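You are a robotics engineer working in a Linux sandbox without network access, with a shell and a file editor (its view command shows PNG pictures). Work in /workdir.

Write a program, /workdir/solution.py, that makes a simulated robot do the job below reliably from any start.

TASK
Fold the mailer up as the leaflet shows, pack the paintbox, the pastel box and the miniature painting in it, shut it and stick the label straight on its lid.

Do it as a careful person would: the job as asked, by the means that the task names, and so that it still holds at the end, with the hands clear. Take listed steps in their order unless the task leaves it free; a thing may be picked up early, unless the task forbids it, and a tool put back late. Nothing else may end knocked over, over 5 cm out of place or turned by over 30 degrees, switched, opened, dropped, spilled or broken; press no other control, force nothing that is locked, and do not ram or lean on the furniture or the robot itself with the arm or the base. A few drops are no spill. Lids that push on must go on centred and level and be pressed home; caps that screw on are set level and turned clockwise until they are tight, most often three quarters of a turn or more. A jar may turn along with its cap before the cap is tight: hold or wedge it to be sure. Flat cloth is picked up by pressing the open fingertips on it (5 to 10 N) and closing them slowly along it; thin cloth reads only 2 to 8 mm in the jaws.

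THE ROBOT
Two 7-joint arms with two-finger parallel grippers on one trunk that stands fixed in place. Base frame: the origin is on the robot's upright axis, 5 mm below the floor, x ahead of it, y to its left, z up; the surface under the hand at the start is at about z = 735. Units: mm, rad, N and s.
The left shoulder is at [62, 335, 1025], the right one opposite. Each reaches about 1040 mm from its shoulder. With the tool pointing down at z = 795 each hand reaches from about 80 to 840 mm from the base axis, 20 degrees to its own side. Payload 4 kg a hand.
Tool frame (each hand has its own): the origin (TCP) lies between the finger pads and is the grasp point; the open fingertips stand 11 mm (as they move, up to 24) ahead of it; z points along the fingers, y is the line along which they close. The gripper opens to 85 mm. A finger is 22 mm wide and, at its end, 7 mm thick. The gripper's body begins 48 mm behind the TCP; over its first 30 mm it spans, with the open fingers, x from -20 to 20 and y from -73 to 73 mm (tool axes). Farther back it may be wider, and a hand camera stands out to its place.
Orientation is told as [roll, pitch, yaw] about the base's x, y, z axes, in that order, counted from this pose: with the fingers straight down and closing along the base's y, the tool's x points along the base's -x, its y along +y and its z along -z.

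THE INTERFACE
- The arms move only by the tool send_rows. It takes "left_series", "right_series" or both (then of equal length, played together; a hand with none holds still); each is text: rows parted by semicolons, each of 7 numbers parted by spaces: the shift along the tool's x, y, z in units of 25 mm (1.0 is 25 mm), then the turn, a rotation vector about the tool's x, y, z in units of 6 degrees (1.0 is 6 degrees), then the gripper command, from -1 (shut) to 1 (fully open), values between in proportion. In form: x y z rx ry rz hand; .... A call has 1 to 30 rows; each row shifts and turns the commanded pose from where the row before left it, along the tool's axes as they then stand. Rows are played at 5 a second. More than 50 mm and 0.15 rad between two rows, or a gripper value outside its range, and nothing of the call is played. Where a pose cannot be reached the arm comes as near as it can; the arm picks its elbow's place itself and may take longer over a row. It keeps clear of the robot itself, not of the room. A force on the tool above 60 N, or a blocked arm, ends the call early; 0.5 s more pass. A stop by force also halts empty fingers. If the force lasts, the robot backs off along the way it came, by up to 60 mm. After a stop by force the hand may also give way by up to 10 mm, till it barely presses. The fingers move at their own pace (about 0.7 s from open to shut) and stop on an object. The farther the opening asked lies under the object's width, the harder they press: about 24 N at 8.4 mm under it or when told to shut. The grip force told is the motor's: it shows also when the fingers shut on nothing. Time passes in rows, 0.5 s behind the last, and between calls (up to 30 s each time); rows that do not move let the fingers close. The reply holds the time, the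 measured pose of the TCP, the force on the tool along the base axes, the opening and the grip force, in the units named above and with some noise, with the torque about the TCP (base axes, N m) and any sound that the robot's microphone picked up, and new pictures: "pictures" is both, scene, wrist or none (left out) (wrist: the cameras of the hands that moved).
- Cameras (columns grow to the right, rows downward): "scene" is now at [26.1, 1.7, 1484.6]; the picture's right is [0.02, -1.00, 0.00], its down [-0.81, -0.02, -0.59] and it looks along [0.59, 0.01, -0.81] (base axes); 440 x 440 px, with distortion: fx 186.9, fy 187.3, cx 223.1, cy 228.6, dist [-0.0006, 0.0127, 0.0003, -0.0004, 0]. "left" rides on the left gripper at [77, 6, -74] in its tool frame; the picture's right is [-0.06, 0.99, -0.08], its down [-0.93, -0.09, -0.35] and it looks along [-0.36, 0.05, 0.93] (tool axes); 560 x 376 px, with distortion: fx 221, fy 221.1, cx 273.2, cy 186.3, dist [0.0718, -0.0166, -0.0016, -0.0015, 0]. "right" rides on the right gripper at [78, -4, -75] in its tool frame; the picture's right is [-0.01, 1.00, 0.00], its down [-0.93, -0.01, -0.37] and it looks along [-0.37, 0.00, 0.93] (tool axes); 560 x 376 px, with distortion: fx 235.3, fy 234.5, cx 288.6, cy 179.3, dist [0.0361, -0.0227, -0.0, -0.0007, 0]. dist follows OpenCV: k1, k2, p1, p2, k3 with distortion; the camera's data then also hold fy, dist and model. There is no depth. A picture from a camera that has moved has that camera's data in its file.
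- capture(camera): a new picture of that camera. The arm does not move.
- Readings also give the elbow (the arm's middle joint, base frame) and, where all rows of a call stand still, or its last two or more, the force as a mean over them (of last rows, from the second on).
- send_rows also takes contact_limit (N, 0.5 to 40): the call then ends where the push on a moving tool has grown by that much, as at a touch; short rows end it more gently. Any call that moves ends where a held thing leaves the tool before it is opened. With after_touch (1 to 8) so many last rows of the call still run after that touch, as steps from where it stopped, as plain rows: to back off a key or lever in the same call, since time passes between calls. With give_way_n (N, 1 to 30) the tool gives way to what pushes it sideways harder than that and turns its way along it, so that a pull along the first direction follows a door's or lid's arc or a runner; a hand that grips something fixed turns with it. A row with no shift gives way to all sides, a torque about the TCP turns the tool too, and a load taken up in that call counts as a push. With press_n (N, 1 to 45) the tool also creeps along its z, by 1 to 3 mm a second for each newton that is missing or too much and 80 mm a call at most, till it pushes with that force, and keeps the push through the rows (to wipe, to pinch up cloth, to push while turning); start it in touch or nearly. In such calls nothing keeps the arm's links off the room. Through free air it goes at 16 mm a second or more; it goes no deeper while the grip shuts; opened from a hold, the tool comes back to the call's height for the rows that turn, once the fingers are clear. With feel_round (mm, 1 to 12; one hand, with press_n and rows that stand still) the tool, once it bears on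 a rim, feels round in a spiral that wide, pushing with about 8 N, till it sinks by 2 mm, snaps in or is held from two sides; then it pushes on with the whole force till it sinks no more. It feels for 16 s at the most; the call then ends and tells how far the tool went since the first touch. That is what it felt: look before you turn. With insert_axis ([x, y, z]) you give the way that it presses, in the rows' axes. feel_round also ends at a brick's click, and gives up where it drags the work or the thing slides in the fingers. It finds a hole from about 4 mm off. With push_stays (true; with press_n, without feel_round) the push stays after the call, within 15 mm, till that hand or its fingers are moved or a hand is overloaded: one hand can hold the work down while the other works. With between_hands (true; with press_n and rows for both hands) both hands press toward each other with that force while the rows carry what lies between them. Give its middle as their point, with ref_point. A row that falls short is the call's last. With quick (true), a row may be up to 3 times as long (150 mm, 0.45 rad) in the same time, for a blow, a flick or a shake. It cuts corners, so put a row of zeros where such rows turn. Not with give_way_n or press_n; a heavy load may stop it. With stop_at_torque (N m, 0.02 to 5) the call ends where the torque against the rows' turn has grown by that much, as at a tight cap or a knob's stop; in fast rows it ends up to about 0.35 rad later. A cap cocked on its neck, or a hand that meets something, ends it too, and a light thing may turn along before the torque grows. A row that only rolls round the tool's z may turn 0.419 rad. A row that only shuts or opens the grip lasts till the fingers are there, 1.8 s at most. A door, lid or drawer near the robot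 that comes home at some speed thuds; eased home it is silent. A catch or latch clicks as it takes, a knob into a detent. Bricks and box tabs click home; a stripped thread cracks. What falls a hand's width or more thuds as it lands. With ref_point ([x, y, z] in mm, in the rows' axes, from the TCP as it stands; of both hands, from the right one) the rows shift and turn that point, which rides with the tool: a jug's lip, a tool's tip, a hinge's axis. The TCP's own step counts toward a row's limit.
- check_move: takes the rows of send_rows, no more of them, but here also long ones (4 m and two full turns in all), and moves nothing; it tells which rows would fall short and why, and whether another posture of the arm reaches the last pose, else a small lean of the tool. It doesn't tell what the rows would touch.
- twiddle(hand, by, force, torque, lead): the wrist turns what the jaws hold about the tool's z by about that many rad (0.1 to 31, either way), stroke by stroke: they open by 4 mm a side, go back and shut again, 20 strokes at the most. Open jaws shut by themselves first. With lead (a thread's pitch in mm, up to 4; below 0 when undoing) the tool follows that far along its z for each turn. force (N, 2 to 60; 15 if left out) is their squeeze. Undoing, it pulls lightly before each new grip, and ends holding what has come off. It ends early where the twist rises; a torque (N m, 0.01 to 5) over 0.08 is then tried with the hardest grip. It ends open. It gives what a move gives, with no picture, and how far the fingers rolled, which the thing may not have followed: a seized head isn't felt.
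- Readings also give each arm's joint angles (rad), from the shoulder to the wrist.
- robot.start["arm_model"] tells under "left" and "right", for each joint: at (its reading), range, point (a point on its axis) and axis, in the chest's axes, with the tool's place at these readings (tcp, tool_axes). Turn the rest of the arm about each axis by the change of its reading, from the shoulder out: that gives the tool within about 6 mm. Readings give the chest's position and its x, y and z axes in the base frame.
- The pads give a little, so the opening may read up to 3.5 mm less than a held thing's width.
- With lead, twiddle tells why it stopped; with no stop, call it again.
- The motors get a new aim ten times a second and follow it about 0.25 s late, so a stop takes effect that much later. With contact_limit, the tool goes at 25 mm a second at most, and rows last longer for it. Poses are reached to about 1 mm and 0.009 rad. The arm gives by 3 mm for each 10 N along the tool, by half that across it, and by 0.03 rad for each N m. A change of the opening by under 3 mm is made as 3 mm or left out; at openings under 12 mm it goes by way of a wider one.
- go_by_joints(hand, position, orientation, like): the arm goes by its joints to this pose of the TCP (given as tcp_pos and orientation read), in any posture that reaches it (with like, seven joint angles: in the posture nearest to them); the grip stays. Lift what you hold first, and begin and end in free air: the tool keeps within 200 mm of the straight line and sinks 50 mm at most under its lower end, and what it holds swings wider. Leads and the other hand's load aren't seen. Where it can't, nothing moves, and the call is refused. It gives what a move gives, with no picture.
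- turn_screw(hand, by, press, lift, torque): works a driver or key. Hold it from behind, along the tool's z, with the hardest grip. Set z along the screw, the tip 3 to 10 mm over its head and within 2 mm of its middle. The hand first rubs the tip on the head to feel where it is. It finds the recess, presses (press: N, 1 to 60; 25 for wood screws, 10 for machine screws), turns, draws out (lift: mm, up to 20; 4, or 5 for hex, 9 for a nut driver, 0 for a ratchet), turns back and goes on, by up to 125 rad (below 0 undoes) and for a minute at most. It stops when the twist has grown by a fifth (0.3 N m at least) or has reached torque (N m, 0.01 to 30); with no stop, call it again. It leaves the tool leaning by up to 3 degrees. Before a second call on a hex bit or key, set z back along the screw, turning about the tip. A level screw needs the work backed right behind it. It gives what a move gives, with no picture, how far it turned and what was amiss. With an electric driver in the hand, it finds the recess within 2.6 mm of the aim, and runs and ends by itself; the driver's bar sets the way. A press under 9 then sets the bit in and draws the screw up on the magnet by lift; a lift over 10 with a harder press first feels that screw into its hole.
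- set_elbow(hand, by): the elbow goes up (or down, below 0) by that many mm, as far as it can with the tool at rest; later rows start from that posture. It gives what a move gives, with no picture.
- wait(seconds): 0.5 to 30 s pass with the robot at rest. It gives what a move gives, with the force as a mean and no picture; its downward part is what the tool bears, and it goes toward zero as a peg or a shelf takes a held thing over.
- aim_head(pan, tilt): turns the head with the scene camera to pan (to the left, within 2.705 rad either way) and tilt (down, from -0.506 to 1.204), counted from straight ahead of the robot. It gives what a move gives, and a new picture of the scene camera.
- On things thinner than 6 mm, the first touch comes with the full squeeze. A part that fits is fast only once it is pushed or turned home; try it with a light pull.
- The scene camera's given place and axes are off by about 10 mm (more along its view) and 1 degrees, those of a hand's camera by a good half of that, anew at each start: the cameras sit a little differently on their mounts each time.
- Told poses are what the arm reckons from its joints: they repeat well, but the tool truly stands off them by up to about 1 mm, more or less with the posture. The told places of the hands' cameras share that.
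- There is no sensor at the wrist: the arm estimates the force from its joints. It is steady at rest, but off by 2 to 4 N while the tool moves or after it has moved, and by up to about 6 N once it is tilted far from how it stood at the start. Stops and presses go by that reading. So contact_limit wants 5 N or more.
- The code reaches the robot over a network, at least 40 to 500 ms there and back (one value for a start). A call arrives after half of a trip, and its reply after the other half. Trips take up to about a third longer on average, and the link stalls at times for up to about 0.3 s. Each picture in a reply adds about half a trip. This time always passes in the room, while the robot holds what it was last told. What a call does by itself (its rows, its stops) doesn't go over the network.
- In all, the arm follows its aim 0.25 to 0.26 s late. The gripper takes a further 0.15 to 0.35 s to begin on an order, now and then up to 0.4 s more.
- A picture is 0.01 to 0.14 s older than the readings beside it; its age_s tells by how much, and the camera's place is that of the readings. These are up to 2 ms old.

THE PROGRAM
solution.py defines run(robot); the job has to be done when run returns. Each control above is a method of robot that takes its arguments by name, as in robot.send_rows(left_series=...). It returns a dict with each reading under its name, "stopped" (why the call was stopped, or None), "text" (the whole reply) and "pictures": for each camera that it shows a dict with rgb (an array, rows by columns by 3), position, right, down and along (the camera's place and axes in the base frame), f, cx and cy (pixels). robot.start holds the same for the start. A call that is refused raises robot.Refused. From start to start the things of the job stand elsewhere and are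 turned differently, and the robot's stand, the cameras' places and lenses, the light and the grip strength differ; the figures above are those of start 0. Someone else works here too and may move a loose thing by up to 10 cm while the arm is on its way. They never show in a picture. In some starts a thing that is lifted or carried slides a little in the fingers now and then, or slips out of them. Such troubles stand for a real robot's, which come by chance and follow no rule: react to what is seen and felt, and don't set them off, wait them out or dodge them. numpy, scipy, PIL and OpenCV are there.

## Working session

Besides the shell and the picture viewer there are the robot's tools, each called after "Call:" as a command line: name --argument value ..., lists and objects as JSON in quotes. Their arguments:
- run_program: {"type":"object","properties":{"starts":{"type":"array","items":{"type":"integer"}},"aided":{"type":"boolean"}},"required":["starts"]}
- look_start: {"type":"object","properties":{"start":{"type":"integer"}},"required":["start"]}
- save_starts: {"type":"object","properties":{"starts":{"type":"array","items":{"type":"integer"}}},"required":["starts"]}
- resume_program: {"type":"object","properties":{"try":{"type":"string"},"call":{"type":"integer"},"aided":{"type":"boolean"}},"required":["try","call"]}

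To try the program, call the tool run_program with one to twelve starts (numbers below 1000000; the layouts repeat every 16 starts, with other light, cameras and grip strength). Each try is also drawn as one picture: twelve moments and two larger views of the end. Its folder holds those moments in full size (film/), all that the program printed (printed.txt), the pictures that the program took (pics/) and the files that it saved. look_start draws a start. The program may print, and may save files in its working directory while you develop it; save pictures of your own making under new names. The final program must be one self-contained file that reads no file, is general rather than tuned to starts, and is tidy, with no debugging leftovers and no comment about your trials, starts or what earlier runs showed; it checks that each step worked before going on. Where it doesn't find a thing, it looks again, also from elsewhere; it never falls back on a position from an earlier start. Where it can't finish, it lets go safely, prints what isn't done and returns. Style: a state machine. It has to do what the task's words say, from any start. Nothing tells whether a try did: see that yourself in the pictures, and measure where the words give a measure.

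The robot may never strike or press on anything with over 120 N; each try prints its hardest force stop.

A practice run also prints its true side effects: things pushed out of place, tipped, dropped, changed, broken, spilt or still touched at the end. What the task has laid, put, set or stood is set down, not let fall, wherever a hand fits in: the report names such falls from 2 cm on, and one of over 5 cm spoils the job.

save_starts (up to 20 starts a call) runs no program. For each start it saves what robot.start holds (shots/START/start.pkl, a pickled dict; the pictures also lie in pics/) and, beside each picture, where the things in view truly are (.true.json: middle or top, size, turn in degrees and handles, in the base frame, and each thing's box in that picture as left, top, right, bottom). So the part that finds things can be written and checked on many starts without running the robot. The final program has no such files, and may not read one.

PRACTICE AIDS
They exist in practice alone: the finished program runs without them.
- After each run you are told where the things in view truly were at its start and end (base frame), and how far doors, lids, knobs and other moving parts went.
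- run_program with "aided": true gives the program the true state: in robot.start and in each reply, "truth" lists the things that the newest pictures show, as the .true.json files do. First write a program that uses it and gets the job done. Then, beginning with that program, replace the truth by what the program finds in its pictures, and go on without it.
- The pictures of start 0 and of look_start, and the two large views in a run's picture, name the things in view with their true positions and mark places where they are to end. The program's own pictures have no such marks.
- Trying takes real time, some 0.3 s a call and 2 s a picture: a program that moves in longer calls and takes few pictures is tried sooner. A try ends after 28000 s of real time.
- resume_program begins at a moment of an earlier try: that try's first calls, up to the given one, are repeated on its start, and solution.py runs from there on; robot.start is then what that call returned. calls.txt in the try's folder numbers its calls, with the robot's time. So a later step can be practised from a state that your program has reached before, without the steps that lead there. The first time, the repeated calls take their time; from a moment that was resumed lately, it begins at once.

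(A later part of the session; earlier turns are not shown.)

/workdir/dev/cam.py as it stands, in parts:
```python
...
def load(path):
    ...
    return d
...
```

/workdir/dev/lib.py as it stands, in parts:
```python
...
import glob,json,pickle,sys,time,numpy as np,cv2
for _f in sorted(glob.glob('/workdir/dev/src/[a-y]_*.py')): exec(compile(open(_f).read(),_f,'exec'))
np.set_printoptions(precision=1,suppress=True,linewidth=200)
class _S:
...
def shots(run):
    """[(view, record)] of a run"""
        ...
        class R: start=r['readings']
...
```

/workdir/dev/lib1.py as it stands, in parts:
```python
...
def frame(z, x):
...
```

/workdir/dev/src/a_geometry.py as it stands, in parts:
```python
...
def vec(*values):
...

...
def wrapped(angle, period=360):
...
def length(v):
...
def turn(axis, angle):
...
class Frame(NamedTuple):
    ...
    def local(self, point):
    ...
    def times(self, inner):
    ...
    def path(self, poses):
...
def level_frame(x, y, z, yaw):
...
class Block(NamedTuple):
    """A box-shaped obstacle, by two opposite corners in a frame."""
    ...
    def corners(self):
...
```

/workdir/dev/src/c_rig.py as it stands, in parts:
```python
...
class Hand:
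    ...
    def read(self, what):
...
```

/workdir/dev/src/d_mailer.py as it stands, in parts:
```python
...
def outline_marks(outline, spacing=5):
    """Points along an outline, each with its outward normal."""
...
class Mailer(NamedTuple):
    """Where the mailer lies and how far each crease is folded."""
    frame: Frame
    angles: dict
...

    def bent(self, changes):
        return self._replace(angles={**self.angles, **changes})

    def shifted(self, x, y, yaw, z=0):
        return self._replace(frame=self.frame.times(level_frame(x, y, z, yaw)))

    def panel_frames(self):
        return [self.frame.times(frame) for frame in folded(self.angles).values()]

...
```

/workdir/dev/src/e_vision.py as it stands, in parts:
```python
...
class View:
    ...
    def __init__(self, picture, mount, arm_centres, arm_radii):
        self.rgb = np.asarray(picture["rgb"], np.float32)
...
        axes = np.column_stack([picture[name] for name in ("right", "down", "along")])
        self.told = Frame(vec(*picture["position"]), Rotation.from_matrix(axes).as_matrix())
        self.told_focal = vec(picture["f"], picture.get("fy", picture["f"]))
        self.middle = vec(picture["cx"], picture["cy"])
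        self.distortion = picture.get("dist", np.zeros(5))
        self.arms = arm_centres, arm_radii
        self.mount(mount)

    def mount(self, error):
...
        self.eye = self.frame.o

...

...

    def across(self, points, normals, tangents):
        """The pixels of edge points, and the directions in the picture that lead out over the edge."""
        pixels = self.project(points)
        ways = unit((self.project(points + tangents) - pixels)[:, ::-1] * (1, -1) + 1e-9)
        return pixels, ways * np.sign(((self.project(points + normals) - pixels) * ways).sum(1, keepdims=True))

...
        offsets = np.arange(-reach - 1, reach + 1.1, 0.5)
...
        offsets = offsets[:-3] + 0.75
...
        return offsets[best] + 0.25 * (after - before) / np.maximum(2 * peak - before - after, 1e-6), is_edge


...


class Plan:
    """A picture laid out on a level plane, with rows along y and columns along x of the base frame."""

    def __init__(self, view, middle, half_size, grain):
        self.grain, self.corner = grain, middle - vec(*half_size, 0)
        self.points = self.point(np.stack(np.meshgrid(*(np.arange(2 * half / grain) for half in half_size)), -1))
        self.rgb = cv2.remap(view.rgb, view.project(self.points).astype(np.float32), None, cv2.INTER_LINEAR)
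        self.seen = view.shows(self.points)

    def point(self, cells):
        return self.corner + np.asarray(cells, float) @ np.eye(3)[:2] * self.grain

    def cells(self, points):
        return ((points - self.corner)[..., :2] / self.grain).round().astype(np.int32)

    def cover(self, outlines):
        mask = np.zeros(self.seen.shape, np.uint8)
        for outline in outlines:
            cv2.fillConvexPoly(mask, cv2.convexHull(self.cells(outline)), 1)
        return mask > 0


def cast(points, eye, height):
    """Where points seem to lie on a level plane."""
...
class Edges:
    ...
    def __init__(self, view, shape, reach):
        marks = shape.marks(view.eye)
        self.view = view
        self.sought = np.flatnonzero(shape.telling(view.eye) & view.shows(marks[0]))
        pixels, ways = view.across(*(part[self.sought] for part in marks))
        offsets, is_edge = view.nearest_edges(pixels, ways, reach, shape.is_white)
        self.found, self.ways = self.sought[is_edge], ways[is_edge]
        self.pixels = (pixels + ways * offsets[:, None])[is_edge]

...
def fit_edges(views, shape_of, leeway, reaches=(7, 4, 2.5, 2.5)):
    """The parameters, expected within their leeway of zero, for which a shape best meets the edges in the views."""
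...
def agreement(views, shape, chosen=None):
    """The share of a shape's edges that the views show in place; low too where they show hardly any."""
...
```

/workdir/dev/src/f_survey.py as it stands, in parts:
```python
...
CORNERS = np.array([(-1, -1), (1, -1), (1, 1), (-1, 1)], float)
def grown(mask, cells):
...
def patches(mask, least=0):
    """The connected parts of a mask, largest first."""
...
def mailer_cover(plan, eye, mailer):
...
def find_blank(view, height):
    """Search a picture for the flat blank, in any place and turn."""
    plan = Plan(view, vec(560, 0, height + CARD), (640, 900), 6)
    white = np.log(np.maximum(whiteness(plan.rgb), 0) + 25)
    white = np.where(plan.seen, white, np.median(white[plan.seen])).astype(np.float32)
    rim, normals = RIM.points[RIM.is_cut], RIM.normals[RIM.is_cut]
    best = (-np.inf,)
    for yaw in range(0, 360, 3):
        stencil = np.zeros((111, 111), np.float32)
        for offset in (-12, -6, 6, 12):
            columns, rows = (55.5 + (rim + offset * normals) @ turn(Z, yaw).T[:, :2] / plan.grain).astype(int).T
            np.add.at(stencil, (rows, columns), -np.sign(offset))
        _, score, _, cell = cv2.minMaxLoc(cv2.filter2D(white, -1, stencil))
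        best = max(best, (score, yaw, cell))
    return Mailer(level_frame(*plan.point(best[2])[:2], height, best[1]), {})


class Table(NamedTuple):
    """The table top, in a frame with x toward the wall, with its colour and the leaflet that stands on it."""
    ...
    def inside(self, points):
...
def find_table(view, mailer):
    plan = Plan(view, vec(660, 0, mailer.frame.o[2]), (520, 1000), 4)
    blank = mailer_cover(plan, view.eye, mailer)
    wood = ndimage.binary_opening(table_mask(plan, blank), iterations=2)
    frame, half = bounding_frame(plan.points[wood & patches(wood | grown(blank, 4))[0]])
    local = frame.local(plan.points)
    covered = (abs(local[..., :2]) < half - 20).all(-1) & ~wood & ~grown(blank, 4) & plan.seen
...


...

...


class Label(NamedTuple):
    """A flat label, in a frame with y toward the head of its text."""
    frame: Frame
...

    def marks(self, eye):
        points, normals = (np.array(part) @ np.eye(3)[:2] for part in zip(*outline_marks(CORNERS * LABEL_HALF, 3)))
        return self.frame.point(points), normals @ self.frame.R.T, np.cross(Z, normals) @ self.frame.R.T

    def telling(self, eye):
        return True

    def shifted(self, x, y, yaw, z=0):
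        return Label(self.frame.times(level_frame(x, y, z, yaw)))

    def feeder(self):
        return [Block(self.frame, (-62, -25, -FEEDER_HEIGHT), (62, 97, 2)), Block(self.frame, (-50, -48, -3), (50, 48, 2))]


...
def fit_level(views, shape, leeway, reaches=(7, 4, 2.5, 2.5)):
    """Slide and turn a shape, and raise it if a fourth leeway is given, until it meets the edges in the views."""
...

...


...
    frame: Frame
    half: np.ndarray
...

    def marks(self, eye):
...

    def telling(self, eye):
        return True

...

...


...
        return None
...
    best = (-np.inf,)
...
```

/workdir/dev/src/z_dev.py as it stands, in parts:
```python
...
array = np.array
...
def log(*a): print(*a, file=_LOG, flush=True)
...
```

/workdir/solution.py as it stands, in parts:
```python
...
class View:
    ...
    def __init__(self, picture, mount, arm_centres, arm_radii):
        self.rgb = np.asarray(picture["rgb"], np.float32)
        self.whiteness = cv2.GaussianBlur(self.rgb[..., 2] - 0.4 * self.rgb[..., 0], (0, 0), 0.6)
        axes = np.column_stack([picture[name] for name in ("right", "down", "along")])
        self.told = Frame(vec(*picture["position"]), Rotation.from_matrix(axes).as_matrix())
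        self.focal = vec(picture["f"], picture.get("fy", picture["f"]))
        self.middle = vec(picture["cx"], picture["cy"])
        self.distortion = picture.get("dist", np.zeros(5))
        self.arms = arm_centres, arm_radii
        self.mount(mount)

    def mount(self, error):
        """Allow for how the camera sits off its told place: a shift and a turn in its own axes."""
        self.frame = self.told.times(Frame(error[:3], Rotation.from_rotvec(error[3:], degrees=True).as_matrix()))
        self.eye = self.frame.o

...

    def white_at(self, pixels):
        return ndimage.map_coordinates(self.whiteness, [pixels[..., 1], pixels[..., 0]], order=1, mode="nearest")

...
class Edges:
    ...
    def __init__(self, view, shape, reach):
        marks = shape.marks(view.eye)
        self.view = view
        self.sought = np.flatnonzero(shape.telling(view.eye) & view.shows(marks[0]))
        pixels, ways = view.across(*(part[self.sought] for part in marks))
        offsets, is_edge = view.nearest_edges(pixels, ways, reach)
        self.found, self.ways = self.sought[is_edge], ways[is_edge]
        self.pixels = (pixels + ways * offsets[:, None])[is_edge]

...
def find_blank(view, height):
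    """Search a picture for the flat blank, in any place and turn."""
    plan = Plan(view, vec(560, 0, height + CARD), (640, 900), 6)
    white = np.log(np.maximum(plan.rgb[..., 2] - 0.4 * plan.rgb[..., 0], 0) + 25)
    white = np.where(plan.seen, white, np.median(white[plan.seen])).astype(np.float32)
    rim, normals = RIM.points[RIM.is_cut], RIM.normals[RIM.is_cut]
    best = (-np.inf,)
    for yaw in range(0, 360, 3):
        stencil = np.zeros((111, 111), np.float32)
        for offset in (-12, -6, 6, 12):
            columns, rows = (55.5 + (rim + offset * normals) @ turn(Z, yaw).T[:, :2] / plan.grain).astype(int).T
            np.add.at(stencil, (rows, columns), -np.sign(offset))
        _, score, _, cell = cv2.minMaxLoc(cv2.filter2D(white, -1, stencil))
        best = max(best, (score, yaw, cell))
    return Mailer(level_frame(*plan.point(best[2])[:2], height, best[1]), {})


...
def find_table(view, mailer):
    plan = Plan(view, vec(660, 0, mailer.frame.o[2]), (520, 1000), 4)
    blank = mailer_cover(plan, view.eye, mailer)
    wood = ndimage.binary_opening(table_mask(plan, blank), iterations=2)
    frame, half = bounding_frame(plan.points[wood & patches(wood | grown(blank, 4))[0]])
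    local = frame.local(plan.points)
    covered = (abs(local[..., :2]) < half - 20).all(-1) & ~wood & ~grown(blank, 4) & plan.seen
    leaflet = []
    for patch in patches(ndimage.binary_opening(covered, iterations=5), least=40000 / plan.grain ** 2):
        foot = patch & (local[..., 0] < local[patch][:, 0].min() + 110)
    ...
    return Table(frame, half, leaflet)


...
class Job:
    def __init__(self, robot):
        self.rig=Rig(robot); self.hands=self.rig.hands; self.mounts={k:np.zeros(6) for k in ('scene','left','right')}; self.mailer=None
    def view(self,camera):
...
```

```bash
cd /workdir/dev/src && python3 - <<'E'
s=open('e_vision.py').read()
s=s.replace('''        self.whiteness = cv2.GaussianBlur(self.rgb[..., 2] - 0.4 * self.rgb[..., 0], (0, 0), 0.6)
''','''        self.smooth = cv2.GaussianBlur(self.rgb, (0, 0), 0.6)
''')
s=s.replace("self.focal = vec(picture","self.told_focal = vec(picture")
s=s.replace('''        """Allow for how the camera sits off its told place: a shift and a turn in its own axes."""
        self.frame = self.told.times(Frame(error[:3], Rotation.from_rotvec(error[3:], degrees=True).as_matrix()))
''','''        """Allow for how the camera differs from its data: a shift and a turn in its own axes, and per cent of focal length."""
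        self.frame = self.told.times(Frame(error[:3], Rotation.from_rotvec(error[3:6], degrees=True).as_matrix()))
        self.focal = self.told_focal * (1 + error[6] / 100)
''')
a=s.index("    def white_at"); b=s.index("    def across")
s=s[:a]+'''    def colours(self, pixels):
        """The colours at a two-dimensional array of pixels."""
        if not pixels.size:
            return np.zeros((*pixels.shape[:-1], 3))
        return cv2.remap(self.smooth, pixels.astype(np.float32), None, cv2.INTER_LINEAR, borderMode=cv2.BORDER_REPLICATE)

'''+s[b:]
a=s.index("    def nearest_edges"); b=s.index("class Plan")
s=s[:a]+'''    def nearest_edges(self, pixels, ways, reach, of_white):
        """How far along each way there is an edge (an end of white, or any step of colour), and whether it is clear."""
        offsets = np.arange(-reach - 1, reach + 1.1, 0.5)
        lines = pixels[:, None] + ways[:, None] * offsets[:, None]
        profile = sum(self.colours(lines + ways[:, None, ::-1] * (aside, -aside)) for aside in (-1, 0, 1)) / 3
        steps = profile[:, :-3] - profile[:, 3:]
        steps, least = (whiteness(steps), np.maximum(10, 0.22 * whiteness(profile).max(1))) if of_white else (length(steps), 10)
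        offsets = offsets[:-3] + 0.75
        best = 1 + (steps * np.exp(-0.7 * (offsets / reach) ** 2))[:, 1:-1].argmax(1)
        before, peak, after = (steps[np.arange(len(steps)), best + k] for k in (-1, 0, 1))
        is_edge = (peak >= np.maximum(before, after)) & (peak > least)
        return offsets[best] + 0.25 * (after - before) / np.maximum(2 * peak - before - after, 1e-6), is_edge


def whiteness(rgb):
    """High on card and paper, and about nothing on the table, the fingers and the card's cut edges."""
    return rgb[..., 2] - 0.4 * rgb[..., 0]


'''+s[b:]
s=s.replace("view.nearest_edges(pixels, ways, reach)","view.nearest_edges(pixels, ways, reach, shape.is_white)")
open('e_vision.py','w').write(s)
s=open('d_mailer.py').read()
s=s.replace('''    angles: dict

    def bent''','''    angles: dict
    is_white = True

    def bent''')
open('d_mailer.py','w').write(s)
s=open('f_survey.py').read()
s=s.replace("np.maximum(plan.rgb[..., 2] - 0.4 * plan.rgb[..., 0], 0)","np.maximum(whiteness(plan.rgb), 0)")
s=s.replace('''    frame: Frame

    def marks(self, eye):
        points, normals = (np''','''    frame: Frame
    is_white = True

    def marks(self, eye):
        points, normals = (np''')
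a=s.index("    leaflet = []\n"); b=s.index("class Label")
s=s[:a]+'''    stands = patches(ndimage.binary_opening(covered, np.ones((7, 7))), least=30000 / plan.grain ** 2)
    return Table(frame, half, [block for patch in stands for block in leaflet_blocks(frame, local[patch])])


def leaflet_blocks(table, hidden):
    """Steps that enclose the leaning leaflet, from the part of the table that it hides."""
    def raggedness(yaw):
        depths = hidden @ turn(Z, yaw)[:, 0]
        return np.percentile(depths, 12) - np.percentile(depths, 0.2)

    yaw = min(range(-30, 31), key=raggedness)
    depths, widths, _ = (hidden @ turn(Z, yaw)).T
    front = np.percentile(depths, 0.2) - 6
    foot = widths[depths < front + 50]
    return [Block(table.times(level_frame(0, 0, 0, yaw)), (front + setback, foot.min() - 8, 0), (front + 205, foot.max() + 8, height))
            for setback, height in ((0, 70), (25, 140), (50, 210), (75, 275))]


'''+s[b:]
s+='''PAINTING, PASTELS, PAINTBOX = "miniature painting", "pastel box", "paintbox"
USUAL_HALF = {PAINTING: vec(38, 25.5), PASTELS: vec(35, 24), PAINTBOX: vec(55, 23)}
ITEM_HEIGHT = 16


class Item(NamedTuple):
    """A flat box, in a frame under its middle with x along its length."""
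    frame: Frame
    half: np.ndarray
    is_white = False

    def marks(self, eye):
        points, normals = (np.array(part) for part in zip(*outline_marks(CORNERS, 0.1)))
        points, normals = self.frame.point(points * self.half @ np.eye(3)[:2]), normals @ self.frame.R.T[:2]
        is_turned_away = ((points - eye) * normals).sum(1, keepdims=True) > 0
        return points + Z * ITEM_HEIGHT * is_turned_away, normals, np.cross(Z, normals)

    def telling(self, eye):
        return True

    def shifted(self, x, y, yaw, longer=0, wider=0):
        return Item(self.frame.times(level_frame(x, y, 0, yaw)), self.half + (longer, wider))

    def block(self):
        return Block(self.frame, (*-self.half, 0), (*self.half, ITEM_HEIGHT + 1))


def find_item(name, plan, ground):
    """Search the ground of a plan for an item by its size and colours; None if it is not there."""
    if not ground.any():
        return None
    logs = np.log(plan.rgb + 12)
    logs = np.where(ground[..., None], logs, np.median(logs[ground], 0))
    coarse = ndimage.median_filter(logs[::round(20 / plan.grain), ::round(20 / plan.grain)], (15, 15, 1))
    red, green, blue = np.moveaxis(logs - cv2.resize(coarse, logs.shape[1::-1]), -1, 0) * ground
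    odd = np.minimum(1, np.hypot(red - green, green - blue) / 0.35 + np.maximum(abs(green) - 0.2, 0) / 0.4)
    teal, purple = red - green < -0.3, (blue - green > 0.35) & (red - green > 0.05)
    orange = (red - green > 0.08) & (blue - green < 0.1)
    colour = {PAINTING: 2.0 * purple - teal, PASTELS: 0.6 * orange - 3.0 * purple - 3.0 * teal, PAINTBOX: 1.0 * teal - orange}[name]
    offsets = np.stack(np.meshgrid(*[np.arange(-round(80 / plan.grain), round(80 / plan.grain) + 1) * plan.grain] * 2), -1)
    best = (-np.inf,)
    for yaw in range(0, 180, 6):
        beyond = (abs(offsets @ turn(Z, yaw)[:2, :2]) - USUAL_HALF[name]).max(-1)
        top, border = (part / part.sum() for part in (beyond < 0, abs(beyond - 7) < 7))
        _, score, _, cell = cv2.minMaxLoc(cv2.filter2D(odd, -1, top - border) + cv2.filter2D(colour, -1, top))
        best = max(best, (score, yaw, cell))
    score, yaw, cell = best
    SCORES.append(round(score, 2))
    return Item(level_frame(*plan.point(cell) - Z * ITEM_HEIGHT, yaw), USUAL_HALF[name]) if score > 0.6 else None


'''
open('f_survey.py','w').write(s)
E
cd /workdir; sed -i 's/np.zeros(6)/np.zeros(7)/; s/r\[.job.\]\[.mounts.\]\[r\[.camera.\]\]/np.r_[r["job"]["mounts"][r["camera"]],0][:7]/' dev/lib.py; cat > /tmp/t3.py <<'E'
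import sys; sys.path.insert(0,'/workdir/dev')
from lib import *
import lib
SC=lib.SCORES=[]
C=pickle.load(open('/tmp/calib.pkl','rb')); W={}
for n in range(16,28):
    S=shots(f'055_start{n}'); m=Mailer(level_frame(*C[n][0],C[n][1]),{}); T={k:t for _,r in S for k,t in r['truth'].items()}; v=S[0][0]
    def shape(x): v.mount(x); return m
    e=fit_edges([v],shape,vec(7,7,14,.8,.8,.8,1),(8,5,3,2)); shape(e); tb=find_table(v,m); W[n%16]=repr(tb)
    p=Plan(v,tb.frame.o+Z*ITEM_HEIGHT,(460,720),4); ground=p.seen&(tb.inside(p.points)>0)&~grown(mailer_cover(p,v.eye,m)|p.cover(cast(b.corners(),v.eye,p.corner[2]) for b in tb.leaflet),1)
    lf=tb.leaflet[0]; out=[n,round(agreement([v],m),2),(lf.frame.local(vec(*T['leaflet']['centre']))-vec(*lf.low)/2-vec(*lf.high)/2)[:2].round(),round(lf.high[1]-lf.low[1]),round(lf.frame.yaw-90-T['leaflet']['yaw'])]
    for k,name in ((8,'paintbox'),(9,'pastel box'),(10,'miniature painting')):
        it=find_item(name,p,ground); t=T[name]; a=it and round(length((it.frame.o-t['centre'])[:2]))
        w=S[k][0]; w.mount(np.r_[C[n][2][1],0]); q=Plan(w,it.frame.o+Z*ITEM_HEIGHT,(180,180),2.5); g=q.seen&(tb.inside(q.points)>0)&~grown(mailer_cover(q,w.eye,m)|q.cover([cast(lf.corners(),w.eye,q.corner[2])]),1)
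        it=fit_level([w],find_item(name,q,g),(5,5,5,4,3),(6,4,2.5)); out+=['|',a,np.r_[(it.frame.o-t['centre'])[:2],wrapped(it.frame.yaw-t['yaw'],180),2*it.half-t['size'][:2]],round(agreement([w],it),2)]
    print(*out,SC); SC.clear()
E
python3 /tmp/t3.py
```

```text
16 0.94 [  1. -10.] 458 0 | 2 [ -1.3   4.9  -0.6 -11.3  -0.3] 0.77 | 9 [-0.4  0.1  0.3 -0.7 -1.1] 0.96 | 7 [-0.3  0.1 -0.1 -1.4 -1.3] 0.93 [1.37, 1.53, 1.27, 1.09, 1.59, 1.56]
17 0.84 [-0. -6.] 458 0 | 6 [-0.9  0.7  0.4 -1.3 -1.7] 0.95 | 8 [ 1.2  0.5 -0.3 -1.  -3.1] 0.96 | 2 [-0.5  0.6 -0.2 -0.8 -0.7] 0.95 [1.49, 1.16, 1.1, 1.0, 1.46, 1.59]
18 0.94 [-1. -9.] 463 -1 | 8 [-0.4  0.1  0.  -1.3 -1.4] 0.94 | 13 [-0.5 -0.3  0.1  0.1 -0.3] 0.96 | 21 [ 1.  -0.6 -0.5 -0.8 -0.4] 0.95 [1.44, 1.5, 1.17, 1.04, 1.8, 1.59]
19 0.95 [-0. -5.] 454 0 | 14 [ 0.6  0.   0.2 -1.5 -0.4] 0.93 | 7 [-0.1 -0.6  0.4  0.3 -0.3] 0.96 | 18 [-0.2  2.9 -0.3 -0.6 -6. ] 0.87 [1.36, 1.33, 1.16, 1.22, 1.61, 1.55]
20 0.94 [ -2. -10.] 463 -1 | 3 [-0.7  1.  -0.5 -1.5 -0.8] 0.95 | 9 [-0.8  1.  -0.7 -0.6 -0.8] 0.96 | 16 [-0.3  0.4 -0.5 -0.7 -0.5] 0.93 [1.45, 1.23, 1.24, 1.08, 1.83, 1.88]
21 0.87 [ 6. -2.] 441 0 | 10 [ 0.3  2.8  0.8  2.7 -1. ] 0.72 | 15 [-0.2  0.7  0.2 -0.5 -0.7] 0.95 | 1 [-0.5  1.1 -0.  -1.1  0.3] 0.92 [1.57, 1.35, 1.25, 1.09, 1.37, 1.53]
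22 0.97 [-0.  2.] 432 0 | 3 [ -3.3   4.6  -0.6 -10.5  -0.2] 0.77 | 8 [-0.3  0.5  0.1 -0.3 -1.4] 0.96 | 12 [ 0.5  0.8  0.2 -0.1 -1.4] 0.96 [1.39, 1.46, 1.24, 1.11, 1.65, 1.51]
23 0.95 [-3.  2.] 452 -2 | 0 [-0.5 -0.3 -1.1 -1.4 -0.8] 0.93 | 11 [ 0.2 -1.  -0.8 -0.3 -0.6] 0.96 | 7 [ 0.6 -0.5 -0.5 -2.5 -1.1] 0.93 [1.6, 1.61, 1.21, 1.16, 1.4, 1.53]
24 0.86 [ 3. -5.] 454 0 | 13 [-0.   0.8  0.4 -2.  -2.1] 0.89 | 9 [-1.  -0.2  0.8 -1.2 -1.1] 0.96 | 5 [-0.3 -0.3  0.6 -0.5 -0. ] 0.93 [1.48, 1.37, 1.18, 1.06, 1.49, 1.5]
25 0.9 [-1. -7.] 451 0 | 12 [  5.2   0.8   0.  -10.9  -1.2] 0.77 | 14 [-1.2  0.7 -0.4  0.1  3.3] 0.86 | 30 [ 1.   0.2 -0.  -5.1 -1.7] 0.94 [1.43, 1.57, 0.97, 1.04, 1.46, 1.43]
26 0.94 [-5. -9.] 464 -1 | 4 [-0.5 -0.  -0.9 -1.4 -0.7] 0.94 | 15 [-0.2 -0.2 -0.2 -0.1 -0.8] 0.92 | 20 [ 0.8  2.3 -0.8 -0.9 -6.4] 0.82 [1.63, 1.53, 1.17, 1.06, 1.57, 1.6]
27 0.94 [  0. -11.] 457 0 | 9 [ 0.8  0.9 -0.2 -1.5 -1.2] 0.95 | 15 [ 2.4 -0.3 -0.3 -4.2 -0.8] 0.96 | 5 [ 0.5 -0.1 -0.4 -0.6  0.3] 0.95 [1.48, 1.69, 1.22, 1.29, 1.57, 1.81]
```

```bash
cd /workdir/dev/src && python3 - <<'E'
s=open('e_vision.py').read()
a=s.index("        steps = profile[:, :-3] - profile[:, 3:]"); b=s.index("        offsets = offsets[:-3]")
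s=s[:a]+'''        if of_white or not len(profile):
            profile = whiteness(profile)
        else:
            profile = 60 * np.tanh(length(profile - np.median(profile[:, -1], 0)) / 60) ** 2
        steps, least = profile[:, :-3] - profile[:, 3:], np.maximum(10, 0.22 * profile.max(1))
'''+s[b:]
s=s.replace("there is an edge (an end of white, or any step of colour), and whether it is clear.","white ends, or else the ground's colour begins, and whether that is clear.")
open('e_vision.py','w').write(s)
E
cd /workdir; sed -i 's/(5,5,5,4,3),(6,4,2.5)/(8,8,5,4,3),(14,7,4)/; s/it=find_item(name,p,ground); t=T/it=fit_level([v],find_item(name,p,ground),(8,8,8,.5,.5),(3,3)); t=T/; s/vec(7,7,14,.8,.8,.8,1)/vec(7,7,14,.8,.8,.8,1)*.4/; s/print(\*out,SC)/print(*out[:2],*out[5:])/' /tmp/t3.py; python3 /tmp/t3.py
```

```text
16 0.95 | 2 [ -4.4  -1.2  -0.5  -1.6 -10.6] 0.69 | 4 [-0.  -0.4  0.2 -0.7 -1.5] 0.96 | 2 [-0.  -0.1  0.1 -2.  -2.1] 0.92
17 0.84 | 3 [-1.   0.7  0.1 -0.5 -1.6] 0.78 | 3 [ 1.   0.3 -0.2 -1.  -2.5] 0.96 | 2 [-0.6  0.4 -0.2 -0.9 -0.5] 0.93
18 0.94 | 1 [-0.2 -0.2 -0.2 -1.2 -1.1] 0.93 | 3 [-0.2 -0.7 -0.1 -0.3 -0.8] 0.95 | 19 [ 1.1 -0.8 -0.7 -1.1 -0.7] 0.89
19 0.95 | 1 [ 0.8 -0.2  0.1 -1.6 -0.5] 0.84 | 3 [ 0.1 -0.9  0.4  0.5  0.1] 0.96 | 2 [ 0.9  0.6 -0.2 -0.3 -1.7] 0.93
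20 0.94 | 1 [-0.4  0.6 -0.7 -0.8 -0. ] 0.8 | 3 [-0.4  0.6 -0.7 -0.8 -1.1] 0.94 | 17 [ 0.1  0.5 -0.4 -0.  -0.2] 0.89
21 0.86 | 9 [  5.    4.6   1.1   5.9 -10.6] 0.6 | 6 [ 0.   0.4  0.2 -0.2 -0.9] 0.96 | 9 [-1.7  1.7  0.1 -1.2  3.1] 0.69
22 0.97 | 2 [ 0.4  0.4 -0.6 -0.4 -0.4] 0.95 | 3 [ 0.1  0.3  0.2 -0.1 -1.2] 0.96 | 1 [ 0.6  0.5 -0.  -0.5 -2.1] 0.89
23 0.94 | 2 [-0.3 -0.7 -1.2 -1.4 -0.9] 0.96 | 13 [ 0.4 -1.3 -0.8  0.1  0. ] 0.96 | 5 [ 0.6 -0.8 -0.4 -2.7 -1. ] 0.92
24 0.86 | 4 [  2.3  -4.3   0.3 -13.   -2.2] 0.73 | 5 [-0.7 -0.5  0.8 -0.9 -1. ] 0.96 | 3 [-0.1 -0.3  0.6 -0.8 -0.6] 0.92
25 0.9 | 3 [ 0.   3.5  0.2 -0.1  3.7] 0.83 | 5 [ 2.9 -1.  -0.4 -0.4 -5.5] 0.95 | 36 [-1.6  0.4  0.   0.2 -2.2] 0.84
26 0.93 | 3 [-0.4 -0.4 -0.6 -1.2 -1.6] 0.83 | 3 [-2.3  0.7 -0.1 -0.8  3.5] 0.78 | 18 [ 0.3 -0.3 -0.9 -1.1 -1.3] 0.9
27 0.94 | 4 [ 0.1  3.4 -0.2  3.4 -1.1] 0.76 | 3 [ 2.4 -0.7 -0.4 -4.3 -1.3] 0.96 | 2 [ 0.7 -0.  -0.5 -0.9  0.5] 0.93
```

```bash
cd /workdir && ls dev dev/src && wc dev/src/* && cat dev/src/a_geometry.py
```

```text
dev:
cam.py
crop.py
dry.py
fake.py
fake2.py
jt.py
kin.py
lg.sh
lib.py
lib0.py
lib1.py
mk.sh
mont.py
src
steps.py

dev/src:
a_geometry.py
b_arm.py
c_rig.py
d_mailer.py
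e_vision.py
f_survey.py
z_dev.py
  179   665  5049 dev/src/a_geometry.py
  155  1010  7835 dev/src/b_arm.py
  180   838  8169 dev/src/c_rig.py
  142   884  6954 dev/src/d_mailer.py
  142   888  7177 dev/src/e_vision.py
  201  1213  9684 dev/src/f_survey.py
   55   459  3736 dev/src/z_dev.py
 1054  5957 48604 total
"""Fold a mailer from its flat blank, pack three things in it, shut it and label it.

Lengths are in mm, forces in N, joint angles in rad and all other angles in degrees.
The mailer's frame lies on the table under the middle of its base, with y toward the lid.
A side is +1 (right) or -1 (left), for the hands and for the mailer alike.
"""
from enum import Enum, auto
from functools import lru_cache
from itertools import pairwise, product
from typing import NamedTuple

import cv2
import numpy as np
from scipy import ndimage
from scipy.optimize import least_squares
from scipy.spatial.transform import Rotation

RIGHT, LEFT = 1, -1
SIDES = (RIGHT, LEFT)


class Trouble(Exception):
    """A step did not work out."""


# ---------------------------------------------------------------- geometry

X, Y, Z = np.eye(3)


def vec(*values):
    return np.array(values, float)


def sind(angle):
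    return np.sin(np.radians(angle))


def cosd(angle):
    return np.cos(np.radians(angle))


def wrapped(angle, period=360):
    return (angle + period / 2) % period - period / 2


def length(v):
    return np.linalg.norm(v, axis=-1)


def unit(v):
    return v / np.linalg.norm(v, axis=-1, keepdims=True)


def turn(axis, angle):
    x, y, z = unit(axis)
    cross = np.array([[0, -z, y], [z, 0, -x], [-y, x, 0]])
    return np.eye(3) + sind(angle) * cross + (1 - cosd(angle)) * cross @ cross


def rotation_vector(R):
    axis = np.stack([R[..., 2, 1] - R[..., 1, 2], R[..., 0, 2] - R[..., 2, 0], R[..., 1, 0] - R[..., 0, 1]], -1) / 2
    sine = length(axis) + 1e-12
    return axis * (np.arctan2(sine, (np.trace(R, axis1=-2, axis2=-1) - 1) / 2) / sine)[..., None]


def tool_axes(along, across):
    """Axes of a tool whose fingers point along one direction, with its camera toward the other."""
    z = unit(along)
    x = unit(across - z * (across @ z))
    return np.column_stack([x, np.cross(z, x), z])


def tip_lead(opening):
    """How far the fingertips stand ahead of the TCP."""
    return np.sqrt(57.5 ** 2 - (opening / 2 - 5.7) ** 2) - 33.2


class Pose(NamedTuple):
    """A hand's TCP, tool axes and opening."""
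    p: np.ndarray
    R: np.ndarray
    g: float

    @property
    def tip(self):
        return self.p + self.R[:, 2] * tip_lead(self.g)

    @property
    def lowest(self):
        return self.tip[2] - 11 * abs(self.R[2, 0]) - (self.g / 2 + 5.5) * abs(self.R[2, 1])

    def moved(self, *shift):
        return self._replace(p=self.p + np.ravel(shift))

    def raised(self, height):
        return self.moved(0, 0, height)

    def resting(self, height):
        return self.raised(height - self.lowest)

    def backed(self, distance):
        return self.moved(-distance * self.R[:, 2])

    def opened(self, opening):
        return self._replace(g=opening)

    def swung(self, centre, R):
        return Pose(centre + R @ (self.p - centre), R @ self.R, self.g)


def tip_at(point, R, opening, offset=(0, 0, 0)):
    """The pose that has the middle of its fingertips, plus an offset in tool axes, at a point."""
    return Pose(vec(*point) - R @ (Z * tip_lead(opening) + offset), R, opening)


def steps_between(a, b, stride, swing):
    angle = Rotation.from_matrix(a.R.T @ b.R).magnitude()
    return int(max(1, np.ceil(length(b.p - a.p) / stride), np.ceil(angle / swing)))


def between(a, b, steps):
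    shares = np.arange(1, steps + 1) / steps
    turns = Rotation.from_rotvec(np.outer(shares, Rotation.from_matrix(a.R.T @ b.R).as_rotvec())).as_matrix()
    return [Pose(a.p + (b.p - a.p) * u, a.R @ S, a.g + (b.g - a.g) * u) for u, S in zip(shares, turns)]


def filled_in(path, stride=45, swing=0.14):
    return path[:1] + [pose for a, b in pairwise(path) for pose in between(a, b, steps_between(a, b, stride, swing))]


class Frame(NamedTuple):
    o: np.ndarray
    R: np.ndarray

    @property
    def yaw(self):
        return np.degrees(np.arctan2(self.R[1, 0], self.R[0, 0]))

    def point(self, local):
        return self.o + np.asarray(local) @ self.R.T

    def local(self, point):
        return (point - self.o) @ self.R

    def times(self, inner):
        return Frame(self.point(inner.o), self.R @ inner.R)

    def pose(self, local):
        return Pose(self.point(local.p), self.R @ local.R, local.g)

    def path(self, poses):
        return [self.pose(pose) for pose in poses]


def level_frame(x, y, z, yaw):
    return Frame(vec(x, y, z), turn(Z, yaw))


class Block(NamedTuple):
    """A box-shaped obstacle, by two opposite corners in a frame."""
    frame: Frame
    low: tuple
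    high: tuple

    def corners(self):
        return self.frame.point(list(product(*zip(self.low, self.high))))


def clearance(centres, radii, blocks):
    """The gap from each ball to the nearest block."""
    gaps = np.full(centres.shape[:-1], np.inf)
    for frame, low, high in blocks:
        local = frame.local(centres)
        beyond = np.maximum(local - high, low - local)
        gaps = np.minimum(gaps, length(np.maximum(beyond, 0)) + np.minimum(beyond.max(-1), 0))
    return gaps - radii
```

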